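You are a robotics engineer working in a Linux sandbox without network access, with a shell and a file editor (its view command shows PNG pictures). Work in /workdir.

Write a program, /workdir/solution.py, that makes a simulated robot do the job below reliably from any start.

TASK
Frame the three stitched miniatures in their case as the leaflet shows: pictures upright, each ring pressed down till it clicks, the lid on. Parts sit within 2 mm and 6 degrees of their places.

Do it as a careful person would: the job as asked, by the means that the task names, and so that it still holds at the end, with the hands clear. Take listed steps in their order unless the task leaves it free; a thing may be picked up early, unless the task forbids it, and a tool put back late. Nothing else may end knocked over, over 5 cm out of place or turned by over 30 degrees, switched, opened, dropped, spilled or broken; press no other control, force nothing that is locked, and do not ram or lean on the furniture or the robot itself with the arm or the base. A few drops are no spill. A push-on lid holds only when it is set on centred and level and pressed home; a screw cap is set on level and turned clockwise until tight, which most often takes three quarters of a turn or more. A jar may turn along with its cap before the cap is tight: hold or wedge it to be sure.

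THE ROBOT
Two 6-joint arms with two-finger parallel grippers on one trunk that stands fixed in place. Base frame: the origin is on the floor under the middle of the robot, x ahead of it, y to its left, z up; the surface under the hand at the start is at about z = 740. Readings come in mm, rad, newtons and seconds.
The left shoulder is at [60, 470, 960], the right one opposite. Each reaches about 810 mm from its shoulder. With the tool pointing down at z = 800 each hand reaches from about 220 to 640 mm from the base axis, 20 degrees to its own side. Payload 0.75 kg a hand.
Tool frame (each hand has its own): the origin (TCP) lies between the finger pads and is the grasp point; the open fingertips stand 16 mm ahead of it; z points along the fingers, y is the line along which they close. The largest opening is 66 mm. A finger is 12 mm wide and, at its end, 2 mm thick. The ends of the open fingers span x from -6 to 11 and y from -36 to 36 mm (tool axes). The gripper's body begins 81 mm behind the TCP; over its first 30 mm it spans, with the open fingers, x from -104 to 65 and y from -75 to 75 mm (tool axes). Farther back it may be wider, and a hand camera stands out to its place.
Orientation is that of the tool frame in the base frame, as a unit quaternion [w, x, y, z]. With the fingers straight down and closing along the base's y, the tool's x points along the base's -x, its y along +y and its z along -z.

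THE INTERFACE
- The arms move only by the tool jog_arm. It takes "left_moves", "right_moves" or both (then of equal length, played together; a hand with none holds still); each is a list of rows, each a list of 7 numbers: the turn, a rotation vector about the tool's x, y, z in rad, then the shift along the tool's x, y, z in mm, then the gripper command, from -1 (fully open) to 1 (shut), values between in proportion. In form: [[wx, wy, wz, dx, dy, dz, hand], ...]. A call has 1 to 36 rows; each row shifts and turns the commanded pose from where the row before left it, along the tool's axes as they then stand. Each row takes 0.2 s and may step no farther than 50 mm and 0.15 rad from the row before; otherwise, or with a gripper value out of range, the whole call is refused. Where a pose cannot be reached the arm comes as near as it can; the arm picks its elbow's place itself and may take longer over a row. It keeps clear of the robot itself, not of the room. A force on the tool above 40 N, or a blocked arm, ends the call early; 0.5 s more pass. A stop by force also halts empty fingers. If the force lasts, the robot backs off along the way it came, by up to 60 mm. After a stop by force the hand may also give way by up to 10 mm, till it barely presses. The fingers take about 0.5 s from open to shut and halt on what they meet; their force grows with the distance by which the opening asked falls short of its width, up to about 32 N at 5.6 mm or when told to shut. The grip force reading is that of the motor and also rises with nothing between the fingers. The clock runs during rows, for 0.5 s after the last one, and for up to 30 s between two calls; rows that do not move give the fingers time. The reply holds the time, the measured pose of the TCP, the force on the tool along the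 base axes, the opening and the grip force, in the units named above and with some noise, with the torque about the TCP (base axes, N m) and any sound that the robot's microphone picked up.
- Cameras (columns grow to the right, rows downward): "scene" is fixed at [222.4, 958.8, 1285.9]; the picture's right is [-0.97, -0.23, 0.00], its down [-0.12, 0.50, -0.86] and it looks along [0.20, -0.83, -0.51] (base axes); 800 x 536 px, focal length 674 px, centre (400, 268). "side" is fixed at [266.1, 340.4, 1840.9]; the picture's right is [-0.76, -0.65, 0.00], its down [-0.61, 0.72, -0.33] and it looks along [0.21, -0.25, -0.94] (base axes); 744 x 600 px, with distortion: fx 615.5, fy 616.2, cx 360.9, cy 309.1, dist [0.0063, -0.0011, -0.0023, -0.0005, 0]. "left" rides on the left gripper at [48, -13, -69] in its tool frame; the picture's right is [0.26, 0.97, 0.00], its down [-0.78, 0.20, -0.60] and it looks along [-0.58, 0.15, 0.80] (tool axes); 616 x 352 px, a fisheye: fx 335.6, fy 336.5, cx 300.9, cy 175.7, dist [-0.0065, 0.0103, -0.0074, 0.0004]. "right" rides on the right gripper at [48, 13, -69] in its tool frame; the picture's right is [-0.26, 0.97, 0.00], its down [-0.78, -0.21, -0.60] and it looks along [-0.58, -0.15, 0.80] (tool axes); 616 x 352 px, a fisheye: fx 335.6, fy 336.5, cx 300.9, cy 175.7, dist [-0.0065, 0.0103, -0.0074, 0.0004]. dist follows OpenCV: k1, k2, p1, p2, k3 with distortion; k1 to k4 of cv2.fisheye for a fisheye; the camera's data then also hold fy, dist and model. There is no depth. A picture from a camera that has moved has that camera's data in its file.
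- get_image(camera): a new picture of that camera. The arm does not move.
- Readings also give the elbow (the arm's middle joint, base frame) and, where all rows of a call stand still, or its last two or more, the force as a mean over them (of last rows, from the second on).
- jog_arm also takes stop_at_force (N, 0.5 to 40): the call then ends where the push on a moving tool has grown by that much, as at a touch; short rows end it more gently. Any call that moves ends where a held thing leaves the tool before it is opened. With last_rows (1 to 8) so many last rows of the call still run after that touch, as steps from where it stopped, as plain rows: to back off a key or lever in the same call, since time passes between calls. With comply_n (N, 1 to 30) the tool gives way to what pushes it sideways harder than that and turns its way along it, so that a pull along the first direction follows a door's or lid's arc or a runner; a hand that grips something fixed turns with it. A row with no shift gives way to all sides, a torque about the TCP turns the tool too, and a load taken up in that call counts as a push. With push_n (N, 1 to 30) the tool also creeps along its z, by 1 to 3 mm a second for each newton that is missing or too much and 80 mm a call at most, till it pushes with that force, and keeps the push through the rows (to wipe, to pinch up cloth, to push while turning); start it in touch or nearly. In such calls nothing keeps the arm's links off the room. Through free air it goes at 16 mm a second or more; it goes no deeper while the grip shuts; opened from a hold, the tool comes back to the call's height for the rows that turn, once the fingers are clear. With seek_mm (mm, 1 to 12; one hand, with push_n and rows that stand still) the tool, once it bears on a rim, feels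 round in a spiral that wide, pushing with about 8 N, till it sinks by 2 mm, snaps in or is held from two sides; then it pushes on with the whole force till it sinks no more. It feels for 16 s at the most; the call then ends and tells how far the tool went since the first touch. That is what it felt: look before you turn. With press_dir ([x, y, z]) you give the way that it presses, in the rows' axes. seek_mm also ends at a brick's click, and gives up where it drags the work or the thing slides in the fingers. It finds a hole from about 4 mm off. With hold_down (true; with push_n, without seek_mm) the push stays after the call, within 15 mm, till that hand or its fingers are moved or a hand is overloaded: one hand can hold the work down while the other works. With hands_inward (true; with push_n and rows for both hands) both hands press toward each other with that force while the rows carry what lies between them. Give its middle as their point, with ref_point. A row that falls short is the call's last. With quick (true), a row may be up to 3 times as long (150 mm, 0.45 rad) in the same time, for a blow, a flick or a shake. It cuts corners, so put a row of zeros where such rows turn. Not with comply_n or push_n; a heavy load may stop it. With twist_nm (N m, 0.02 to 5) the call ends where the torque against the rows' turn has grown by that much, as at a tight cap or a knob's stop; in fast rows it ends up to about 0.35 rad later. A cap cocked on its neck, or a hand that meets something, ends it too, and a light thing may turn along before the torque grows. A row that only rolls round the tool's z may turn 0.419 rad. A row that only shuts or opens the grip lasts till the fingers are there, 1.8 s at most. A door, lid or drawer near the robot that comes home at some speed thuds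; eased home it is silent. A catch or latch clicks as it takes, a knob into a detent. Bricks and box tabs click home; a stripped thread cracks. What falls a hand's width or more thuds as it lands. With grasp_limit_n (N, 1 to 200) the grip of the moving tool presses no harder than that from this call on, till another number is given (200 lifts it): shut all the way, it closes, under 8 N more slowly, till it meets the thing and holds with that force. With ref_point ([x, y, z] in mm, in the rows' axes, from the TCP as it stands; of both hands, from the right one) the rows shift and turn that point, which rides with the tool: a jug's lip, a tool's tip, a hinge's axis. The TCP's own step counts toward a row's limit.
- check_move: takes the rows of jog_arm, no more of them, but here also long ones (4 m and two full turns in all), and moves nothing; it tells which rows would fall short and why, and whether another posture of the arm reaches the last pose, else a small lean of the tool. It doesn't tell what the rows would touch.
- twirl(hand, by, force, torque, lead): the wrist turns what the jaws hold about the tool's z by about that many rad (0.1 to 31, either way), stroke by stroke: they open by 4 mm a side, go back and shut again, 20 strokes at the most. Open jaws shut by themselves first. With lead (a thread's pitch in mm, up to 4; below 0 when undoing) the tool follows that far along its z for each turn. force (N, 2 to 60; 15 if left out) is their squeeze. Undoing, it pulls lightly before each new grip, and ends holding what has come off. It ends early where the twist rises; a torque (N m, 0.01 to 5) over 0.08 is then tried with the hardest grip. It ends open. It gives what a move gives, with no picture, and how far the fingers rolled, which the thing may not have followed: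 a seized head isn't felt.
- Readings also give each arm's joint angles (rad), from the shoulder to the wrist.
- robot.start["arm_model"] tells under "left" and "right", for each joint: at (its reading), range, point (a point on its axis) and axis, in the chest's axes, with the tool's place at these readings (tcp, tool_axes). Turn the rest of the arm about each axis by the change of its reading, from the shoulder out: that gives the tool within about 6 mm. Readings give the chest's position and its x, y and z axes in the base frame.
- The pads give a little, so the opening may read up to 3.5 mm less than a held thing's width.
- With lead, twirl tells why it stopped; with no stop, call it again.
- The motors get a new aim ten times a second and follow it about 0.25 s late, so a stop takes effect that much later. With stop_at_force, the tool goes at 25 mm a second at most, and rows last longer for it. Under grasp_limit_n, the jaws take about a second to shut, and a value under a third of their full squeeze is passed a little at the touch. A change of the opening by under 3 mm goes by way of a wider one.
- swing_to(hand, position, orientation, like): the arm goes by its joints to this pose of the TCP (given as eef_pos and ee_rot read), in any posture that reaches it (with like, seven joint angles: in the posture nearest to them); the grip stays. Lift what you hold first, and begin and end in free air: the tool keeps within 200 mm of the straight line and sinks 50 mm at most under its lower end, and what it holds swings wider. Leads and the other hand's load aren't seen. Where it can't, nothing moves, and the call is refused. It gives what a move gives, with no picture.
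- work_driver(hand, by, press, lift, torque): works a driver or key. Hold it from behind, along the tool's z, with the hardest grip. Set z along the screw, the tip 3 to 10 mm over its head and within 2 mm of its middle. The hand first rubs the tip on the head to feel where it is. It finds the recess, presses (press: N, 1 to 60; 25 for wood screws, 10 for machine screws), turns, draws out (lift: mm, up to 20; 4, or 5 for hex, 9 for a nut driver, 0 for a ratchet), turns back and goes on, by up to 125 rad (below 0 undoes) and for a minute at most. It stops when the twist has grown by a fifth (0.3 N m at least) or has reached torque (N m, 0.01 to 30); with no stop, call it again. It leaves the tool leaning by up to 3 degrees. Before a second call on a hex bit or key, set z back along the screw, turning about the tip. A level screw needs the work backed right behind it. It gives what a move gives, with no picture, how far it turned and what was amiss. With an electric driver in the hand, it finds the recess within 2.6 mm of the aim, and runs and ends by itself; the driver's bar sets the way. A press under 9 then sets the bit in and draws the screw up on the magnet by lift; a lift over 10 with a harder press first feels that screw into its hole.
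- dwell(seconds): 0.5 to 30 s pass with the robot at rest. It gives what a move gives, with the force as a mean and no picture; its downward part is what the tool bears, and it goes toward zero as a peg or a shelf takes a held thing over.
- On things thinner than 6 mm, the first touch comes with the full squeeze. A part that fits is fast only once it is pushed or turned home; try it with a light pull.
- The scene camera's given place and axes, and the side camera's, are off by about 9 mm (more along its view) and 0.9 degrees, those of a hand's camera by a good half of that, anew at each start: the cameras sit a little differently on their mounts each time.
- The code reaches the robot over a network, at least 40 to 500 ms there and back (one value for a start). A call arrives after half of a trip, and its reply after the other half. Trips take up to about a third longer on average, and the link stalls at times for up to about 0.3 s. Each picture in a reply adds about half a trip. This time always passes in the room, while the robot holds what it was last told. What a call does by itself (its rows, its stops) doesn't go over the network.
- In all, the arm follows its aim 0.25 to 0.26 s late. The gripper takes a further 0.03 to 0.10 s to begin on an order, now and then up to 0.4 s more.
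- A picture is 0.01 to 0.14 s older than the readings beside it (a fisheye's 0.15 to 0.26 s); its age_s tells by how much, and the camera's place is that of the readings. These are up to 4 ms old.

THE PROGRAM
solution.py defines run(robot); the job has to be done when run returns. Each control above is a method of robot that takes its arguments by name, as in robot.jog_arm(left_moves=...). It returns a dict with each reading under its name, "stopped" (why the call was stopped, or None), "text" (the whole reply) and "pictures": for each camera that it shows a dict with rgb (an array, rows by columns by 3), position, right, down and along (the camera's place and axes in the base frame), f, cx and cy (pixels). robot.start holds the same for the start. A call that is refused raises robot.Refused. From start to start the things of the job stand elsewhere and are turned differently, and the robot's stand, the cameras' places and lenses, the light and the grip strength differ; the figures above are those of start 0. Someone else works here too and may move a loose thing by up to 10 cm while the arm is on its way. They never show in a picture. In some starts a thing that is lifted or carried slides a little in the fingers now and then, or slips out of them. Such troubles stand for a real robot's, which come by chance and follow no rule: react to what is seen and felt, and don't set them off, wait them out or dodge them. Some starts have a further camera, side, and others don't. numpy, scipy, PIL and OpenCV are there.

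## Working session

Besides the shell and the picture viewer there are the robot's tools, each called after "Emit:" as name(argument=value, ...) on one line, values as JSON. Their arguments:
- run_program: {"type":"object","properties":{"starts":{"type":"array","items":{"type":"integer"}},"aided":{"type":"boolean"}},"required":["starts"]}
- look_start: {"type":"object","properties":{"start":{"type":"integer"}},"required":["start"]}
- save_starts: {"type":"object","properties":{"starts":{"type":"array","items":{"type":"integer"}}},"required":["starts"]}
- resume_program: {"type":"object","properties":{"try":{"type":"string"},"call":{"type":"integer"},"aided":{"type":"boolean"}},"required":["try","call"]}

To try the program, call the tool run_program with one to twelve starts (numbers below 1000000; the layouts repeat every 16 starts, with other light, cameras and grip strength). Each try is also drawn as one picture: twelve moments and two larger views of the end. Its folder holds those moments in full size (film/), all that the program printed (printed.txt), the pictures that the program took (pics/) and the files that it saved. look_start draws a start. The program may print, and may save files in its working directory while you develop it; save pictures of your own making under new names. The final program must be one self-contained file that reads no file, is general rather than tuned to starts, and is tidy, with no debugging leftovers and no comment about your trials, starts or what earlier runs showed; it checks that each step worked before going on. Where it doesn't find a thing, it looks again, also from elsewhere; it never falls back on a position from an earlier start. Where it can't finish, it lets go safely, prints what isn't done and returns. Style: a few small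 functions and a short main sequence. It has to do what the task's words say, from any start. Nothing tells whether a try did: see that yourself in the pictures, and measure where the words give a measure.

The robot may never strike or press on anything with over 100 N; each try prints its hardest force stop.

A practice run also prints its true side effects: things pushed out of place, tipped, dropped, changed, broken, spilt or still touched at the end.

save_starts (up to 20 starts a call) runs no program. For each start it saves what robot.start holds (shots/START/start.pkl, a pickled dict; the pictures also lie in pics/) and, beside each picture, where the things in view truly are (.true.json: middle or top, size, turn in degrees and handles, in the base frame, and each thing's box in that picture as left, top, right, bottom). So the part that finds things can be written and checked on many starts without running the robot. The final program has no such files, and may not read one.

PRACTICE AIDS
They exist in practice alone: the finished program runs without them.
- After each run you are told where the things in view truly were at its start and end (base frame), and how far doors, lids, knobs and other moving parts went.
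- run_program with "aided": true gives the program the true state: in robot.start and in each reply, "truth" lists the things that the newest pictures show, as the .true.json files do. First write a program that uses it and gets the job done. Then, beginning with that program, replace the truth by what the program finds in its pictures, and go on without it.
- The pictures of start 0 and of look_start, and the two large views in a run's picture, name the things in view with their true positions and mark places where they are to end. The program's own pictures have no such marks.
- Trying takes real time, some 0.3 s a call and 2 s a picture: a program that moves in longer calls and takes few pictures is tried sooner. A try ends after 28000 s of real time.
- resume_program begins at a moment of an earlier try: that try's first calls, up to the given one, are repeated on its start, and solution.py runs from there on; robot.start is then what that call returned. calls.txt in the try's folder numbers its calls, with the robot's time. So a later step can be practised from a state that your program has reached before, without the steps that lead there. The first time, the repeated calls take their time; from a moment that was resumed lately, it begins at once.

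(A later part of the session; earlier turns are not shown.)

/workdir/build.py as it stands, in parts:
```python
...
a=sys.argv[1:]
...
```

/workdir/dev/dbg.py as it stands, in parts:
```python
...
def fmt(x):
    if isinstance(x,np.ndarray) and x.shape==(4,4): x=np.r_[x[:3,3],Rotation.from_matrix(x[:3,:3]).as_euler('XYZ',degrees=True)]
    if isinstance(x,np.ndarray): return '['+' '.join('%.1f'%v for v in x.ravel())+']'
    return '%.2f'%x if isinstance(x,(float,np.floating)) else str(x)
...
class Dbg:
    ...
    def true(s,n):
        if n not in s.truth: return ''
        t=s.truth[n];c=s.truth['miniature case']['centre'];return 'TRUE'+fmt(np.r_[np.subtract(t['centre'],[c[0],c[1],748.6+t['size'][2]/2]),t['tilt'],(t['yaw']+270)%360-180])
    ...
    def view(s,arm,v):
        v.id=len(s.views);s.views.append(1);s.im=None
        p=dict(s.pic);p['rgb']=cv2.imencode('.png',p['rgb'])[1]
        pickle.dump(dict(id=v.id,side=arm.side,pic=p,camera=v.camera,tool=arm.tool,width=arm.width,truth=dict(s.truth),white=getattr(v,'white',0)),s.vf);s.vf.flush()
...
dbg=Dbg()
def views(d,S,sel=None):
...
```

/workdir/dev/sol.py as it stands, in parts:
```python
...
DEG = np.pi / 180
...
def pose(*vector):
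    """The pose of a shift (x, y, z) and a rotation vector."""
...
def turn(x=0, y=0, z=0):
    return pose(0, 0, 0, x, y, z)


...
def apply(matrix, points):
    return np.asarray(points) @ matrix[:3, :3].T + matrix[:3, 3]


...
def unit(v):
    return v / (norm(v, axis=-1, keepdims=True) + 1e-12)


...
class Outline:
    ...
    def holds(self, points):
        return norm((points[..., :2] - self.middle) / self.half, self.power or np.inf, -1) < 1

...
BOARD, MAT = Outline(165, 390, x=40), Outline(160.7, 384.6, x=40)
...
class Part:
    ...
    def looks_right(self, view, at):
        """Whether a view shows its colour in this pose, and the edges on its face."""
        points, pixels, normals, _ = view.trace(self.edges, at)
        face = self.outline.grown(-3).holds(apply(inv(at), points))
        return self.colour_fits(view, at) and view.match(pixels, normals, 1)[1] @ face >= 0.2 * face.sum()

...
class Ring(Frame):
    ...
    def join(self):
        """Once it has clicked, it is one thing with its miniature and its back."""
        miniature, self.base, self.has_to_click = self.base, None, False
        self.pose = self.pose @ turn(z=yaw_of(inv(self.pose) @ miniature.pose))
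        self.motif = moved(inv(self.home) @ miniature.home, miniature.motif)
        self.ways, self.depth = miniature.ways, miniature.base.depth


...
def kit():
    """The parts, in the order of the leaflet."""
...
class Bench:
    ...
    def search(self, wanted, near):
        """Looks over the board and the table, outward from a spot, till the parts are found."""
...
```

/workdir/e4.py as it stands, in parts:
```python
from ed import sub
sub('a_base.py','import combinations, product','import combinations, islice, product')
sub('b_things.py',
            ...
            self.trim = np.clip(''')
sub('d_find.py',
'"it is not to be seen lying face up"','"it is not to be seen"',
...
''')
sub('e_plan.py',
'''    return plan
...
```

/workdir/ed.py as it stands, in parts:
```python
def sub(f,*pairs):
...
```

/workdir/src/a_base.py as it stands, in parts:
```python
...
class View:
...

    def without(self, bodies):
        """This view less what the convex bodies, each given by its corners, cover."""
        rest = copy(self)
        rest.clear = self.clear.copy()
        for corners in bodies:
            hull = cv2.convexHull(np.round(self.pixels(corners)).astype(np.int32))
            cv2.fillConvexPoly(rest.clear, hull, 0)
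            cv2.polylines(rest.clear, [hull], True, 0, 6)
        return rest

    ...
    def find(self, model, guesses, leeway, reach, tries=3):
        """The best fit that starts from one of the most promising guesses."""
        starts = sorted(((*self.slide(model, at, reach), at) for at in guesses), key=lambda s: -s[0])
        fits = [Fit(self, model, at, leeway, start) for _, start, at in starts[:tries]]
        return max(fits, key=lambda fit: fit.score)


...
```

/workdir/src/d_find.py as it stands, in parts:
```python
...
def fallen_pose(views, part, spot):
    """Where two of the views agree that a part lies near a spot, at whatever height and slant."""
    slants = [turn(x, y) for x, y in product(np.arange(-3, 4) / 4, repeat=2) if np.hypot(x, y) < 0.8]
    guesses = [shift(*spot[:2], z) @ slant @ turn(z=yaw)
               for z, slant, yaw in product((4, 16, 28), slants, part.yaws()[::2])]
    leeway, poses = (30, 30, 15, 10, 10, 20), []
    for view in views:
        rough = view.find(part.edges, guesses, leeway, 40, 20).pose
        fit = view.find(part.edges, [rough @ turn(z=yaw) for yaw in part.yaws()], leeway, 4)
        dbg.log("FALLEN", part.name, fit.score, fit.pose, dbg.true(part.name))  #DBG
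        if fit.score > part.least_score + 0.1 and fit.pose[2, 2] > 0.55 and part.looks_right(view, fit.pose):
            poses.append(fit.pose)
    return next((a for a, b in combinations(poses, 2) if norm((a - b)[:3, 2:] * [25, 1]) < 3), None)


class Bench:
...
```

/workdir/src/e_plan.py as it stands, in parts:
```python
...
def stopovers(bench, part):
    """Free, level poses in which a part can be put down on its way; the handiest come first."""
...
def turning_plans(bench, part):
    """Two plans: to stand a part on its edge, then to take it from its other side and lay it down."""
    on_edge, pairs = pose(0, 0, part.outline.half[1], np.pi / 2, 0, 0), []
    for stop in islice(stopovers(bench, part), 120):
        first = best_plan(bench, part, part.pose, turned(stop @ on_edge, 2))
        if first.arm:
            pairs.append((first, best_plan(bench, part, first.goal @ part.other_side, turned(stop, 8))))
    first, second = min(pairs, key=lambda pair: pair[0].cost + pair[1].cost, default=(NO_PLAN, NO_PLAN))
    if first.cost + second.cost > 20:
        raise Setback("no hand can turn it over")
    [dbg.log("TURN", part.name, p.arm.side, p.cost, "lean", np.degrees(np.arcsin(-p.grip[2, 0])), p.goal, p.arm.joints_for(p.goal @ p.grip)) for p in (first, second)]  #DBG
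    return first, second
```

```bash
cd /workdir; for s in 64 67 75 70; do echo == $s; grep -E "FLIPPED|SETBACK|NOTE" runs/029_start$s/log.txt | grep -v snap | cut -c1-130; done
```

```text
== 64
 269  238 c112 v41 SETBACK it is not where it should be
 530  463 c209 v72 FLIPPED round back TRUE[-88.0 202.0 0.4 180.0 45.0]
 841  719 c327 v106 FLIPPED square back TRUE[-39.0 239.0 0.4 180.0 0.0]
1160  963 c445 v140 FLIPPED posy TRUE[21.0 363.0 -0.1 180.0 178.0]
1483 1239 c576 v178 FLIPPED moon TRUE[-83.0 123.0 -0.1 180.0 134.0]
1784 1486 c687 v211 FLIPPED sampler TRUE[-38.0 315.0 -0.1 180.0 87.0]
2015 1707 c803 v245 FLIPPED oval ring TRUE[-82.0 -164.0 0.4 180.0 45.0]
2373 1966 c941 v283 SETBACK it is not where it should be
3291 2786 c1230 v411 SETBACK it is not to be seen
4277 3650 c1519 v539 SETBACK it is not to be seen
5416 4512 c1808 v667 SETBACK it is not to be seen
== 67
 248  218 c108 v39 SETBACK the fingers missed it
 320  280 c130 v48 NOTE stopped in row 2 (left hand): the held thing left the tool; the commanded pose is now the measured one
 320  280 c130 v48 SETBACK stopped in row 2 (left hand): the held thing left the tool; the commanded pose is now the measured one
 794  669 c279 v108 SETBACK no hand can get at it
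 876  723 c287 v112 SETBACK no hand can get at it
 955  775 c295 v116 SETBACK no hand can get at it
1044  829 c303 v120 SETBACK no hand can get at it
1137  882 c311 v124 SETBACK no hand can get at it
1224  935 c319 v128 SETBACK no hand can get at it
1296  987 c327 v132 SETBACK no hand can get at it
1376 1039 c335 v136 SETBACK no hand can get at it
1446 1090 c343 v140 SETBACK no hand can get at it
1530 1139 c351 v144 SETBACK no hand can get at it
1619 1191 c359 v148 SETBACK no hand can get at it
1684 1242 c367 v152 SETBACK no hand can get at it
1742 1290 c375 v156 SETBACK no hand can get at it
1806 1336 c383 v160 SETBACK no hand can get at it
1891 1385 c391 v164 SETBACK no hand can get at it
1976 1440 c399 v168 SETBACK no hand can get at it
2058 1494 c407 v172 SETBACK no hand can get at it
2131 1545 c415 v176 SETBACK no hand can get at it
== 75
 315  290 c130 v44 FLIPPED oval back TRUE[-184.0 282.0 -8.6 180.0 136.0]
2349 1749 c402 v172 SETBACK it is not to be seen
2539 1940 c479 v195 NOTE stopped in row 16 (right hand): the held thing left the tool; the commanded pose is now the measured one
2539 1940 c479 v195 SETBACK stopped in row 16 (right hand): the held thing left the tool; the commanded pose is now the measured o
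2893 2253 c608 v235 FLIPPED round back TRUE[-86.0 280.0 0.4 180.0 155.0]
3272 2570 c755 v277 FLIPPED square back TRUE[-186.0 319.0 -8.6 180.0 134.0]
3514 2777 c855 v307 SETBACK it is not where it should be
3756 3002 c956 v337 FLIPPED moon TRUE[-86.0 156.0 -0.1 180.0 179.0]
4132 3303 c1077 v371 FLIPPED sampler TRUE[-166.0 -154.0 -9.1 180.0 90.0]
4515 3589 c1192 v405 FLIPPED oval ring TRUE[-168.0 -198.0 -8.6 180.0 179.0]
4770 3722 c1253 v423 SETBACK it is not where it should be
4771 3724 c1254 v423 NOTE stopped in row 1 (right hand): the held thing left the tool; the commanded pose is now the measured one
5162 3945 c1356 v457 NOTE stopped in row 12 (right hand): the held thing left the tool; the commanded pose is now the measured one
5162 3945 c1356 v457 SETBACK stopped in row 12 (right hand): the held thing left the tool; the commanded pose is now the measured 
5882 4411 c1540 v506 FLIPPED round ring TRUE[-92.0 -282.0 0.4 180.0 49.0]
6340 4699 c1668 v545 NOTE right hand out of reach, approached as far as the arm can: row 26 (row 26: joint 4 at its end (1 is at t
6340 4699 c1668 v545 SETBACK a pose was out of reach
== 70
 279  254 c117 v40 SETBACK something is in the way of the hand
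 477  441 c215 v65 FLIPPED round back TRUE[-45.0 161.0 0.4 180.0 68.0]
1503 1268 c485 v193 SETBACK it is not to be seen
1767 1520 c612 v228 FLIPPED square back TRUE[-41.0 157.0 0.4 180.0 90.0]
2015 1771 c743 v261 FLIPPED posy TRUE[-92.0 204.0 -0.1 180.0 -92.0]
2321 2030 c880 v298 FLIPPED moon TRUE[-88.0 124.0 -0.1 180.0 -44.0]
2584 2265 c999 v328 SETBACK it is not where it should be
2615 2291 c1012 v332 SETBACK it is not where it should be
2791 2452 c1093 v354 NOTE right hand out of reach, approached as far as the arm can: row 21 (row 21: the arm would meet the robot'
2791 2452 c1093 v354 SETBACK a pose was out of reach
4714 3761 c1368 v478 SETBACK it is not to be seen
6644 5066 c1643 v602 SETBACK it is not to be seen
8563 6434 c1918 v726 SETBACK it is not to be seen
```

```bash
cd /workdir; q(){ echo "== $1 $2"; grep -v -E " gap |anchored" runs/029_start$1/log.txt | grep -m1 -B$3 -A$4 -E "$2 (SETBACK|NOTE)" | cut -c1-250; }; q 64 "c112 v41" 6 2; q 64 "c941 v283" 7 2; q 67 "c108 v39" 9 2; q 67 "c130 v48" 9 3;  q 75 "c855 v307" 5 2; q 75 "c1253 v423" 4 3; q 75 "c1668 v545" 2 0; q 70 "c117 v40" 5 2; q 70 "c999 v328" 4 3; q 70 "c1093 v354" 11 3
```

```text
== 64 c112 v41
 241  211 c97 v36   settle 2 [0.3 -0.3 0.7] [1.3 2.1 2.8 -0.8 1.8 4.2]
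 242  211 c98 v37 over 0.90 [-117.6 349.9 -1.0 -0.6 0.2 40.9] [-0.1 -0.8 15.8]
 243  213 c99 v37   settle 1 [0.9 -0.4 0.2] [-0.0 2.3 4.5 2.4 2.2 -0.9]
 244  213 c100 v38 at 0.90 [-118.3 350.0 -1.5 -1.0 0.5 40.9] [0.6 -1.3 0.2]
 246  215 c101 v38 width 56.20 58.00 28.20
 249  217 c103 v39 held 0.87 [0.2 0.5 0.5 -4.7 -1.1 1.4] 56.20
 269  238 c112 v41 SETBACK it is not where it should be
 273  243 c114 v42 CASE 0.68 [-0.0 0.1 0.6 -0.0 0.3 0.0]
 277  247 c116 v43 refind 0.22 [-95.0 236.6 22.7 -86.1 41.8 -2.3] TRUE[-73.0 260.0 0.4 0.0 137.0]
== 64 c941 v283
2337 1932 c923 v278 pre 0.86 [166.2 -261.7 -0.5 -0.0 -0.0 0.1] TRUE[165.0 -261.0 0.4 0.0 86.0]
2339 1936 c925 v278   settle 2 [-1.3 0.1 -1.7] [1.5 -2.9 0.0 0.5 -2.1 3.7]
2341 1936 c926 v279 over 0.88 [165.8 -261.6 -0.2 0.0 0.1 0.0] [-1.0 0.0 12.6]
2342 1939 c927 v279   settle 1 [-0.1 -0.4 -0.0] [2.0 -1.5 -3.3 -2.4 0.3 8.1]
2344 1939 c928 v280 at 0.87 [165.8 -262.3 -0.3 -0.2 0.2 0.1] [-0.1 -0.3 -0.4]
2345 1940 c929 v280 width 52.10 54.00 27.90
2349 1942 c931 v281 held 0.88 [1.2 2.1 2.4 0.2 -0.1 0.5] 52.10
2373 1966 c941 v283 SETBACK it is not where it should be
2381 1975 c944 v284 CASE 0.71 [0.6 -1.2 1.7 -0.1 0.6 -0.0]
2389 1985 c947 v285 refind 0.36 [-95.1 -152.0 28.3 86.5 39.4 -177.7] TRUE[-68.0 -130.0 23.4 90.0 135.0]
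== 67 c108 v39
 221  193 c97 v36 FLIPPING oval back
 231  193 c97 v36 TURN oval back left 5.69 lean 46.00 [-40.0 240.0 24.0 90.0 -45.0 0.0] [-0.7 0.7 1.7 0.9 1.1 1.2]
 231  193 c97 v36 TURN oval back left 1.35 lean 40.00 [-40.0 240.0 0.0 -0.0 0.0 -45.0] [-0.1 0.9 1.4 -0.5 1.4 2.5]
 238  206 c99 v37 pre 0.84 [119.8 42.9 -0.5 -0.2 -0.3 122.2] TRUE[120.0 43.0 0.4 0.0 124.0]
 239  208 c100 v37   settle 1 [-1.7 0.7 -2.2] [0.2 0.7 -4.3 3.5 -0.2 4.2]
 241  208 c101 v38 over 0.81 [119.7 43.1 -0.7 -0.3 -0.3 121.8] [1.2 1.9 12.2]
 242  210 c102 v38   settle 1 [0.3 -0.7 -0.2] [-0.2 0.5 -3.7 5.4 2.5 3.1]
 243  210 c103 v39 at 0.79 [119.2 43.4 -1.0 -0.1 -0.2 120.8] [-1.0 0.2 -0.8]
 244  211 c104 v39 width 0.00 57.13 23.00
 248  218 c108 v39 SETBACK the fingers missed it
 253  222 c110 v40 CASE 0.66 [-0.1 0.0 0.2 -0.0 0.2 -0.0]
 256  225 c112 v41 refind -0.00 [121.7 44.1 0.1 -0.3 0.2 120.6] TRUE[200.0 52.0 0.4 0.0 -63.0]
== 67 c130 v48
 299  259 c118 v44 identify [200.5 52.0 6.0] oval back 0.49 round back 0.41 [195.7 53.4 3.1 -1.5 -7.0 119.9] TRUE[200.0 52.0 0.4 0.0 -63.0] [3.5 5.0 3.3 0.1 5.1 3.6]
 303  263 c120 v45 identify [200.5 52.0 6.0] oval back 0.72 round back 0.42 [200.3 51.9 -0.7 -0.1 -0.3 115.6] TRUE[200.0 52.0 0.4 0.0 -63.0] [4.4 5.0 3.4 0.3 5.2 3.7]
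 305  263 c120 v45 PLAN oval back left 8.00 lean 49.00 [20.0 160.0 0.0 -0.0 0.0 45.0]
 311  269 c122 v46 pre 0.66 [200.9 51.1 -0.9 -0.4 -0.3 115.2] TRUE[200.0 52.0 0.4 0.0 -63.0]
 312  271 c123 v46   settle 1 [-0.6 -1.3 -0.8] [1.7 -1.4 -1.1 -3.6 1.1 8.9]
 313  271 c124 v47 over 0.68 [200.2 51.2 -0.8 0.1 -0.3 115.7] [-1.3 0.0 13.7]
 317  277 c127 v47   settle 3 [0.9 0.7 0.5] [0.7 -2.4 -3.1 -7.2 0.8 8.5]
 318  277 c128 v48 at 0.68 [199.8 51.6 -0.8 0.0 -0.1 116.4] [-0.2 -1.3 0.1]
 320  279 c129 v48 width 46.90 50.01 32.70
 320  280 c130 v48 NOTE stopped in row 2 (left hand): the held thing left the tool; the commanded pose is now the measured one
 320  280 c130 v48 SETBACK stopped in row 2 (left hand): the held thing left the tool; the commanded pose is now the measured one
 329  289 c136 v49 CASE 0.68 [0.1 -0.1 0.5 0.0 0.2 -0.0]
 333  292 c138 v50 refind 0.25 [204.3 62.5 6.3 1.2 2.5 108.1] TRUE[220.0 65.0 -2.6 12.0 6.0]
== 75 c855 v307
3494 2762 c853 v306 refind 0.84 [150.4 36.7 -0.5 0.3 0.2 -111.1] TRUE[151.0 36.0 -0.1 0.0 -113.0]
3494 2762 c853 v306 identify [152.1 36.3 4.9] posy 0.81 [152.2 37.3 -2.0 0.7 0.2 -110.8] TRUE[151.0 36.0 -0.1 0.0 -113.0] 
3494 2762 c853 v306 FLIPPING posy
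3503 2762 c853 v306 TURN posy right 13.20 lean 52.00 [-165.0 40.0 10.0 90.0 45.0 180.0] [0.5 0.7 1.8 1.2 0.9 0.1]
3503 2762 c853 v306 TURN posy right 1.87 lean 43.00 [-165.0 40.0 -9.0 -0.0 0.0 45.0] [0.5 0.9 1.4 0.7 1.2 -2.3]
3514 2777 c855 v307 SETBACK it is not where it should be
3524 2788 c861 v308 CASE 0.72 [-0.7 0.4 1.4 -0.0 0.4 0.0]
3529 2792 c863 v309 refind 0.84 [150.6 36.7 -0.5 0.4 0.7 -111.7] TRUE[151.0 36.0 -0.1 0.0 -113.0]
== 75 c1253 v423
4754 3715 c1248 v421 at 0.63 [0.3 68.6 22.7 0.0 -0.1 179.3] [-0.8 -0.5 -1.0]
4757 3718 c1249 v421   settle 1 [0.4 -0.5 0.3] [-0.7 -2.6 2.5 5.9 -0.6 -0.1]
4759 3718 c1250 v422 at 0.61 [0.4 68.6 22.6 0.1 0.0 179.7] [-0.9 0.1 0.1]
4763 3720 c1251 v422 width 56.10 58.00 27.80
4770 3722 c1253 v423 SETBACK it is not where it should be
4771 3724 c1254 v423 NOTE stopped in row 1 (right hand): the held thing left the tool; the commanded pose is now the measured one
4778 3728 c1256 v424 CASE 0.73 [0.5 0.8 0.1 -0.2 0.7 0.1]
4783 3733 c1258 v425 refind 0.80 [1.1 68.8 23.5 -0.3 -0.3 178.1] TRUE[1.0 67.0 23.4 180.0 -1.0]
== 75 c1668 v545
6325 4690 c1665 v544 width 49.10 50.00 28.00
6329 4692 c1667 v545 held 0.88 [-0.1 -0.7 0.4 0.2 -0.0 0.3] 49.10
6340 4699 c1668 v545 NOTE right hand out of reach, approached as far as the arm can: row 26 (row 26: joint 4 at its end (1 is at the shoulder); short by 1.0 mm and 0.157 rad)
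== 70 c117 v40
 242  215 c100 v36   settle 3 [0.8 -1.0 0.1] [0.3 2.3 -8.6 -4.0 4.7 11.3]
 244  215 c101 v37 at 0.80 [146.5 130.9 1.0 -0.3 -0.6 139.5] [-0.9 0.6 0.3]
 245  217 c102 v37 width 50.70 52.30 24.00
 247  218 c104 v38 held 0.67 [0.1 0.1 0.6 0.2 -0.1 3.0] 50.70
 276  249 c115 v40 pre 0.47 [-91.5 235.0 64.3 179.9 62.3 -89.3] TRUE[-61.0 232.0 0.4 0.0 -100.0]
 279  254 c117 v40 SETBACK something is in the way of the hand
 286  263 c120 v41 CASE 0.67 [-0.2 -0.0 0.3 -0.1 0.1 -0.0]
 292  271 c123 v42 refind 0.33 [-90.5 239.1 53.3 173.4 64.7 -80.0] TRUE[-61.0 232.0 0.4 0.0 -100.0]
== 70 c999 v328
2575 2258 c993 v326 over 0.60 [-126.8 30.9 -3.9 0.2 -23.5 62.7] [3.0 -5.2 15.1]
2578 2262 c995 v326   settle 2 [0.8 -0.3 -0.2] [-1.8 2.2 -9.1 3.3 10.1 2.6]
2579 2262 c996 v327 at 0.53 [-127.3 31.1 -3.0 0.3 -23.1 63.0] [-0.9 -1.0 -1.3]
2581 2264 c997 v327 width 39.00 40.00 24.70
2584 2265 c999 v328 SETBACK it is not where it should be
2605 2282 c1008 v330 CASE 0.72 [-0.1 -0.2 1.0 -0.1 0.4 -0.0]
2609 2286 c1010 v331 refind 0.82 [-163.4 -2.1 -9.1 0.7 0.6 45.6] TRUE[-163.0 -2.0 -9.1 0.0 -45.0]
2609 2286 c1010 v331 identify [-165.0 0.0 -3.0] sampler 0.74 [-163.2 -2.0 -9.4 0.8 0.4 45.6] TRUE[-163.0 -2.0 -9.1 0.0 -45.0] 
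== 70 c1093 v354
2735 2393 c1067 v349 identify [-105.5 -393.0 3.3] oval ring 0.84 round ring 0.49 [-105.8 -391.8 -1.2 16.5 -2.6 33.2] TRUE[-106.0 -393.0 -1.6 17.0 -146.0] [2.6 5.2 8.9 -3.5 7.0 11.7]
2735 2393 c1067 v349 FLIPPING oval ring
2740 2393 c1067 v349 TURN oval ring right 1.71 lean -30.00 [-165.0 -80.0 15.0 90.0 45.0 180.0] [0.5 0.9 1.5 1.0 1.4 -2.5]
2740 2393 c1067 v349 TURN oval ring right 1.79 lean 40.00 [-165.0 -80.0 -9.0 -0.0 0.0 45.0] [0.6 0.8 1.6 0.8 1.1 -2.3]
2749 2404 c1069 v350 pre 0.76 [-105.9 -391.8 -1.3 16.8 -2.8 33.1] TRUE[-106.0 -393.0 -1.6 17.0 -146.0]
2759 2420 c1077 v350   settle 8 [-0.4 -1.5 -1.3] [-0.7 0.6 4.4 2.7 5.0 0.7]
2760 2420 c1078 v351 over 0.78 [-105.8 -392.3 -0.6 19.0 -2.7 34.4] [2.3 2.4 12.6]
2763 2424 c1080 v351   settle 2 [-0.2 -1.3 -0.1] [2.2 3.6 1.1 1.5 7.4 2.0]
2764 2424 c1081 v352 at 0.78 [-105.7 -392.1 -1.0 17.3 -2.3 33.3] [-0.7 -1.7 0.8]
2766 2426 c1082 v352 width 56.20 58.00 23.60
2769 2427 c1084 v353 held 0.73 [-0.2 1.5 -0.1 -1.7 1.8 -0.8] 56.20
2791 2452 c1093 v354 NOTE right hand out of reach, approached as far as the arm can: row 21 (row 21: the arm would meet the robot's body; short by 29.0 mm and 0.0 rad)
2791 2452 c1093 v354 SETBACK a pose was out of reach
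2797 2456 c1095 v355 CASE 0.71 [0.0 -0.2 1.1 -0.1 0.4 -0.0]
2801 2460 c1097 v356 refind 0.64 [-163.0 -86.4 17.1 -91.8 -45.7 -0.9] TRUE[-166.0 -85.0 11.4 90.0 -44.0]
```

```bash
cd /workdir; python3 - <<'E'
import glob,re,collections
R=collections.defaultdict(list)
for f in sorted(glob.glob('runs/0[12][0-9]*/log.txt')):
    if f[5:8]<'019': continue
    L=[l for l in open(f) if ' gap ' not in l];lean=None
    for i,l in enumerate(L):
        if ' PLAN ' in l: lean=l.split('lean ')[1].split()[0]
        if ' TURN ' in l: lean='T'
        m=re.search(r' width (\S+) (\S+)',l)
        if m and i+1<len(L): R[m[2]].append((' held ' in L[i+1],lean,f[5:-8],m[1]))
for k in sorted(R): print(k,len(R[k]),'bad',[x[1:] for x in R[k] if not x[0]][:8], ('ok',[x[1] for x in R[k] if x[0]]) if len(R[k])<14 else '')
E
```

```text
15.40 122 bad [('15.00', '027_start81', '0.00'), ('15.00', '027_start81', '0.00'), ('25.00', '027_start92', '0.00'), ('30.00', '027_start93', '0.00'), ('15.00', '028_start81', '0.00'), ('5.00', '028_start82', '0.00'), ('10.00', '028_start82', '14.70'), ('15.00', '028_start95', '0.00')] 
38.00 54 bad [('-15.00', '028_start91', '36.20'), ('-15.00', '028_start91', '36.20')] 
39.91 8 bad [] ('ok', ['52.00', '46.00', '52.00', '52.00', '46.00', '52.00', '52.00', '52.00'])
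40.00 123 bad [('T', '029_start70', '39.00')] 
42.13 1 bad [] ('ok', ['43.00'])
44.00 110 bad [] 
44.78 2 bad [] ('ok', ['46.00', '46.00'])
48.00 198 bad [('-20.00', '027_start82', '46.00'), ('0.00', '027_start82', '46.20'), ('20.00', '027_start82', '46.00'), ('-20.00', '028_start91', '45.90')] 
50.00 239 bad [] 
50.01 1 bad [] ('ok', ['49.00'])
52.30 6 bad [] ('ok', ['35.00', '35.00', '35.00', '35.00', '35.00', 'T'])
54.00 229 bad [('35.00', '022_start8', '52.20'), ('30.00', '023_start10', '52.10'), ('35.00', '023_start8', '52.20')] 
57.13 1 bad [('T', '029_start67', '0.00')] ('ok', [])
58.00 115 bad [('T', '029_start75', '56.10')] 
```

```bash
cd /workdir; cp -r src src_v8; python3 - <<'E'
from ed import sub
sub('d_find.py','''if np.hypot(x, y) < 0.8]
''','''if np.hypot(x, y) < 0.8]
    slants += [turn(z=heading * DEG) @ turn(x=np.pi / 2) for heading in range(0, 360, 15)]
''','''        if fit.score > part.least_score + 0.1 and fit.pose[2, 2] > 0.55 and''',
'''        from_ahead = unit(apply(inv(fit.pose), view.eye))[2] > 0.15
        if fit.score > part.least_score + 0.1 and from_ahead and''')
sub('e_plan.py','''    is_round = part…2 * heading)))
''','''    oblong = np.ptp(part.handle.half) * np.sin(heading) ** 2
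    if part.handle.power == 2 and not oblong.any():
        askew = 0.3 * (part.kind == "lid") * np.sin(heading) ** 2
    else:
        askew = (4 + 1.6 * oblong) * np.sqrt(abs(np.sin(2 * heading)))
''',
'''islice(stopovers(bench, part), 120):''','''islice((stop for stop in stopovers(bench, part) if MAT.holds(stop[:3, 3])), 120):''')
E
python3 build.py lib; cat > t12.py <<'E'
from hdr import *
from multiprocessing import Pool
import warnings; warnings.simplefilter('ignore')
def job(c):
    d,lo,hi,n=c;o=[]
    vs=[v for v in views('runs/'+d,S,range(lo,hi)) if any(t[0]=='refind' for t in v.x['tags'])]
    for i in range(0,len(vs)-2,3):
        last=[x for x in vs[i].x['tags'] if x[0]=='refind'][0][2];dbg.truth=vs[i+2].x['truth'];tp=np.array(dbg.true(n)[5:-1].split(),float)
        if norm(tp[:2]-last[:2,3])>42: continue
        out=[];dbg.log=lambda *a: out.append(' '.join(map(fmt,a[2:4])))
        r=fallen_pose(vs[i:i+3],[p for p in kit() if p.name==n][0],last[:3,3]);o.append(f'{d} {fmt(tp)} {fmt(last[:2,3])} '+' | '.join(out)+f' => {fmt(r)}')
    return '\n'.join(o)
for o in Pool(2).map(job,[('029_start64',285,412,'round ring'),('029_start70',356,479,'oval ring'),('027_start82',522,525,'round ring')]): print(o)
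E
python3 t12.py
```

```text
undefined set() unused {'_'}
029_start64 [-68.0 -130.0 23.4 90.0 135.0] [-92.6 -154.4] 0.70 [-79.9 -138.1 42.4 84.8 41.2 3.4] | 0.81 [-95.8 -189.7 -159.8 178.6 -82.3 88.8] | 0.78 [-70.3 -128.4 26.8 90.0 44.7 -0.3] => None
029_start64 [-68.0 -130.0 23.4 90.0 135.0] [-92.6 -154.4] 0.72 [-65.8 -135.2 27.6 -89.9 -44.4 -179.9] | 0.40 [-65.4 -140.5 21.7 -92.9 -35.1 178.4] | 0.78 [-70.5 -128.4 27.1 89.9 44.8 -0.4] => None
029_start64 [-68.0 -130.0 23.4 90.0 135.0] [-92.6 -116.4] 0.55 [-76.0 -122.9 26.2 89.1 44.7 -0.1] | 0.58 [-75.9 -122.6 26.8 89.9 45.0 0.1] | 0.71 [-70.4 -128.2 27.1 90.2 44.8 -1.8] => None
029_start64 [-68.0 -130.0 23.4 90.0 135.0] [-54.6 -154.4] 0.51 [-40.6 -120.7 26.3 -89.7 -46.4 -179.8] | 0.72 [-64.3 -134.2 26.7 -90.2 -44.9 179.6] | 0.56 [-59.4 -139.5 26.7 -90.3 -44.7 179.9] => None
029_start64 [-68.0 -130.0 23.4 90.0 135.0] [-54.6 -116.4] 0.72 [-64.1 -133.7 26.2 -89.9 -44.7 -179.8] | 0.76 [-64.3 -134.0 27.0 -90.1 -44.8 -179.9] | 0.79 [-70.5 -128.5 26.8 89.8 44.6 -0.3] => None
029_start70 [-166.0 -85.0 11.4 90.0 -44.0] [-159.4 -85.6] 0.66 [-165.3 -88.6 16.8 -92.4 -46.5 114.4] | 0.74 [-163.4 -87.0 13.9 -90.1 -45.2 2.8] | 0.71 [-169.5 -81.0 13.0 89.6 45.1 4.8] => None
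029_start70 [-166.0 -85.0 11.4 90.0 -44.0] [-159.4 -85.6] 0.58 [-169.4 -93.1 19.0 -92.5 -43.7 -123.9] | 0.73 [-164.0 -86.7 15.1 -90.4 -44.5 -171.2] | 0.72 [-169.2 -81.4 13.9 89.7 45.6 0.9] => None
029_start70 [-166.0 -85.0 11.4 90.0 -44.0] [-197.4 -85.6] 0.58 [-164.7 -87.9 16.6 -91.1 -45.0 -172.1] | 0.75 [-163.5 -87.1 14.0 -90.2 -45.5 1.4] | 0.67 [-168.9 -81.1 13.6 90.0 45.8 0.1] => None
029_start70 [-166.0 -85.0 11.4 90.0 -44.0] [-159.4 -123.6] 0.50 [-142.1 -76.5 6.4 -87.8 -47.7 -121.8] | 0.42 [-121.9 -143.3 14.1 117.5 53.6 105.6] | 0.58 [-155.0 -111.0 39.8 -77.1 -44.4 -99.0] => None
029_start70 [-166.0 -85.0 11.4 90.0 -44.0] [-159.4 -47.6] 0.45 [-166.2 -72.4 -6.0 91.9 47.1 16.7] | 0.46 [-162.7 -83.3 17.0 -92.9 -37.7 20.3] | 0.57 [-138.9 -80.3 93.1 -14.2 87.7 108.1] => None
027_start82 [-59.0 -30.0 22.4 90.0 172.0] [-33.0 -34.9] 0.74 [-51.8 -29.9 26.1 -91.7 -81.9 178.1] | 0.74 [-51.9 -29.8 25.9 -92.4 -82.0 177.2] | 0.84 [-32.3 -27.3 -22.9 -166.0 -87.8 104.0] => [-51.8 -29.9 26.1 -91.7 -81.9 178.1]
```

```bash
cd /workdir; python3 - <<'E'
from ed import sub
sub('d_find.py','''    return next((a for a, b in combinations(poses, 2) if norm((a - b)[:3, 2:] * [25, 1]) < 3), None)
''','''    return next((a for a, b in combinations(poses, 2)
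                 if norm([*(a - b) @ [0, 0, part.height / 2, 1], *25 * np.cross(a[:3, 2], b[:3, 2])]) < 3), None)
''','''        dbg.log("FALLEN", part.name, fit.score, fit.pose, dbg.true(part.name))  #DBG
''','''        dbg.log("FALLEN", part.name, fit.score, fit.pose, unit(apply(inv(fit.pose), view.eye))[2], part.looks_right(view, fit.pose), getattr(part, "col", ""), dbg.true(part.name))  #DBG
''')
E
python3 build.py lib; sed -i 's/a\[2:4\]/a[2:3]+a[4:7]/' t12.py; python3 t12.py
```

```text
undefined set() unused {'_'}
029_start64 [-68.0 -130.0 23.4 90.0 135.0] [-92.6 -154.4] 0.70 0.05 True [-4.3 4.1 4.3 -0.1 5.1 8.7] | 0.81 0.02 False [0.3 5.0 3.6 2.6 4.9 3.5] | 0.78 0.39 True [-6.3 2.8 6.8 -0.8 5.2 8.5] => None
029_start64 [-68.0 -130.0 23.4 90.0 135.0] [-92.6 -154.4] 0.72 0.11 True [-3.0 4.8 3.7 -2.8 5.2 8.8] | 0.40 0.37 True [-3.7 2.2 6.7 -2.0 4.5 7.1] | 0.78 0.39 True [-6.6 2.9 6.3 -0.6 5.1 8.5] => None
029_start64 [-68.0 -130.0 23.4 90.0 135.0] [-92.6 -116.4] 0.55 -0.15 True [-3.8 3.5 4.7 -4.8 4.0 2.3] | 0.58 -0.51 True [-3.6 2.2 8.1 -3.2 1.7 6.3] | 0.71 0.27 True [-5.7 2.4 4.8 -0.2 5.4 8.8] => None
029_start64 [-68.0 -130.0 23.4 90.0 135.0] [-54.6 -154.4] 0.51 0.04 False [-3.0 4.8 4.5 -5.7 5.0 0.1] | 0.72 0.32 True [-3.4 1.7 5.1 0.3 5.3 8.9] | 0.56 -0.44 True [-5.6 2.3 8.1 -6.0 1.4 5.5] => None
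029_start64 [-68.0 -130.0 23.4 90.0 135.0] [-54.6 -116.4] 0.72 0.14 True [-2.4 3.7 3.8 -1.4 5.3 8.9] | 0.76 0.47 True [-3.8 1.9 7.2 0.8 5.1 8.7] | 0.79 0.42 True [-5.2 1.8 6.6 -0.5 5.1 8.6] => [-64.3 -134.0 27.0 -90.1 -44.8 -179.9]
029_start70 [-166.0 -85.0 11.4 90.0 -44.0] [-159.4 -85.6] 0.66 0.09 True [-0.7 5.8 6.4 0.3 5.6 8.6] | 0.74 0.43 True [-0.8 7.0 10.0 2.0 5.5 8.9] | 0.71 0.37 True [-3.1 7.0 9.9 0.2 5.6 8.8] => [-163.4 -87.0 13.9 -90.1 -45.2 2.8]
029_start70 [-166.0 -85.0 11.4 90.0 -44.0] [-159.4 -85.6] 0.58 0.05 True [-0.5 5.6 7.3 0.1 5.5 8.9] | 0.73 0.40 True [-1.9 7.0 9.7 0.7 5.5 9.1] | 0.72 0.40 True [-4.0 7.1 10.6 -0.7 5.7 8.8] => [-164.0 -86.7 15.1 -90.4 -44.5 -171.2]
029_start70 [-166.0 -85.0 11.4 90.0 -44.0] [-197.4 -85.6] 0.58 0.16 True [-0.6 5.9 6.2 -1.2 5.9 9.2] | 0.75 0.50 True [-1.8 7.2 11.4 1.5 5.4 9.0] | 0.67 0.27 True [-3.4 6.6 8.0 -0.9 5.7 8.9] => [-164.7 -87.9 16.6 -91.1 -45.0 -172.1]
029_start70 [-166.0 -85.0 11.4 90.0 -44.0] [-159.4 -123.6] 0.50 0.04 True [-0.9 5.5 4.7 0.3 5.0 2.8] | 0.42 -0.79 True [2.7 5.0 8.3 2.6 5.0 7.8] | 0.58 -0.26 True [-3.2 7.1 11.2 -2.0 5.8 4.1] => None
029_start70 [-166.0 -85.0 11.4 90.0 -44.0] [-159.4 -47.6] 0.45 -0.16 True [-0.2 5.9 6.9 -0.7 5.6 4.4] | 0.46 0.48 True [-1.7 6.6 9.6 1.5 5.4 9.0] | 0.57 0.04 False [2.5 4.8 2.8 0.9 4.9 2.4] => None
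027_start82 [-59.0 -30.0 22.4 90.0 172.0] [-33.0 -34.9] 0.74 0.23 True [-4.0 3.2 4.4 -1.9 5.4 8.7] | 0.74 0.23 True [-3.4 3.2 4.6 -1.6 5.5 8.7] | 0.84 0.03 False [-7.9 3.1 0.8 -6.6 5.0 1.4] => [-51.8 -29.9 26.1 -91.7 -81.9 178.1]
```

```bash
cd /workdir; python3 - <<'E'
from ed import sub
sub('d_find.py','''        rough = view.find(part.edges, guesses, leeway, 40, 20).pose''','''        rough = view.find(part.edges, filter(view.overlooks, guesses), leeway, 40, 20).pose''',
'''        from_ahead = unit(apply(inv(fit.pose), view.eye))[2] > 0.15
''','','and from_ahead and','and view.overlooks(fit.pose) and')
sub('a_base.py','''    def without(self, bodies):''','''    def overlooks(self, at):
        """Whether the top of a thing in this pose is turned toward the camera."""
        return unit(self.eye - at[:3, 3]) @ at[:3, 2] > 0.2

    def without(self, bodies):''')
E
python3 build.py lib; python3 t12.py | sed 's/\] 0\..*=>/] =>/'; sed -i 's/Pool(4)/Pool(2)/' t5.py; python3 t5.py | grep "=>"
```

```text
undefined set() unused {'_'}
029_start64 [-68.0 -130.0 23.4 90.0 135.0] [-92.6 -154.4] => None
029_start64 [-68.0 -130.0 23.4 90.0 135.0] [-92.6 -154.4] => None
029_start64 [-68.0 -130.0 23.4 90.0 135.0] [-92.6 -116.4] => None
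029_start64 [-68.0 -130.0 23.4 90.0 135.0] [-54.6 -154.4] => None
029_start64 [-68.0 -130.0 23.4 90.0 135.0] [-54.6 -116.4] => [-64.3 -134.0 27.0 -90.1 -44.8 -180.0]
029_start70 [-166.0 -85.0 11.4 90.0 -44.0] [-159.4 -85.6] => [-163.4 -87.0 13.9 -90.1 -45.2 2.8]
029_start70 [-166.0 -85.0 11.4 90.0 -44.0] [-159.4 -85.6] => [-164.0 -86.7 15.1 -90.4 -44.5 -171.2]
029_start70 [-166.0 -85.0 11.4 90.0 -44.0] [-197.4 -85.6] => [-163.5 -87.1 14.0 -90.2 -45.5 1.4]
029_start70 [-166.0 -85.0 11.4 90.0 -44.0] [-159.4 -123.6] => None
029_start70 [-166.0 -85.0 11.4 90.0 -44.0] [-159.4 -47.6] => None
027_start82 [-59.0 -30.0 22.4 90.0 172.0] [-33.0 -34.9] => [-51.8 -29.9 26.1 -91.7 -81.9 178.1]
=> (92, 245, 'round ring') [42.4 -9.4 53.1] [40.1 -6.9 16.6 -0.4 39.8 0.5] 4s
=> (92, 398, 'round ring') [41.8 -13.2 41.1] [40.6 -5.1 16.1 -0.3 39.2 0.6] 5s
=> (81, 272, 'round ring') [-11.1 -59.9 46.2] None 5s
=> (81, 415, 'square ring') [35.0 -80.2 46.5] [40.8 -78.4 17.3 0.2 35.0 150.0] 17s
=> (91, 235, 'oval ring') [4.3 -74.1 61.3] [14.7 -86.2 27.1 17.1 11.5 8.2] 30s
=> (82, 286, 'round ring') [-6.7 -43.0 42.8] [-5.4 -51.0 28.1 -18.7 -9.7 -2.7] 5s
=> (82, 522, 'round ring') [-73.0 -34.9 58.0] None 4s
```

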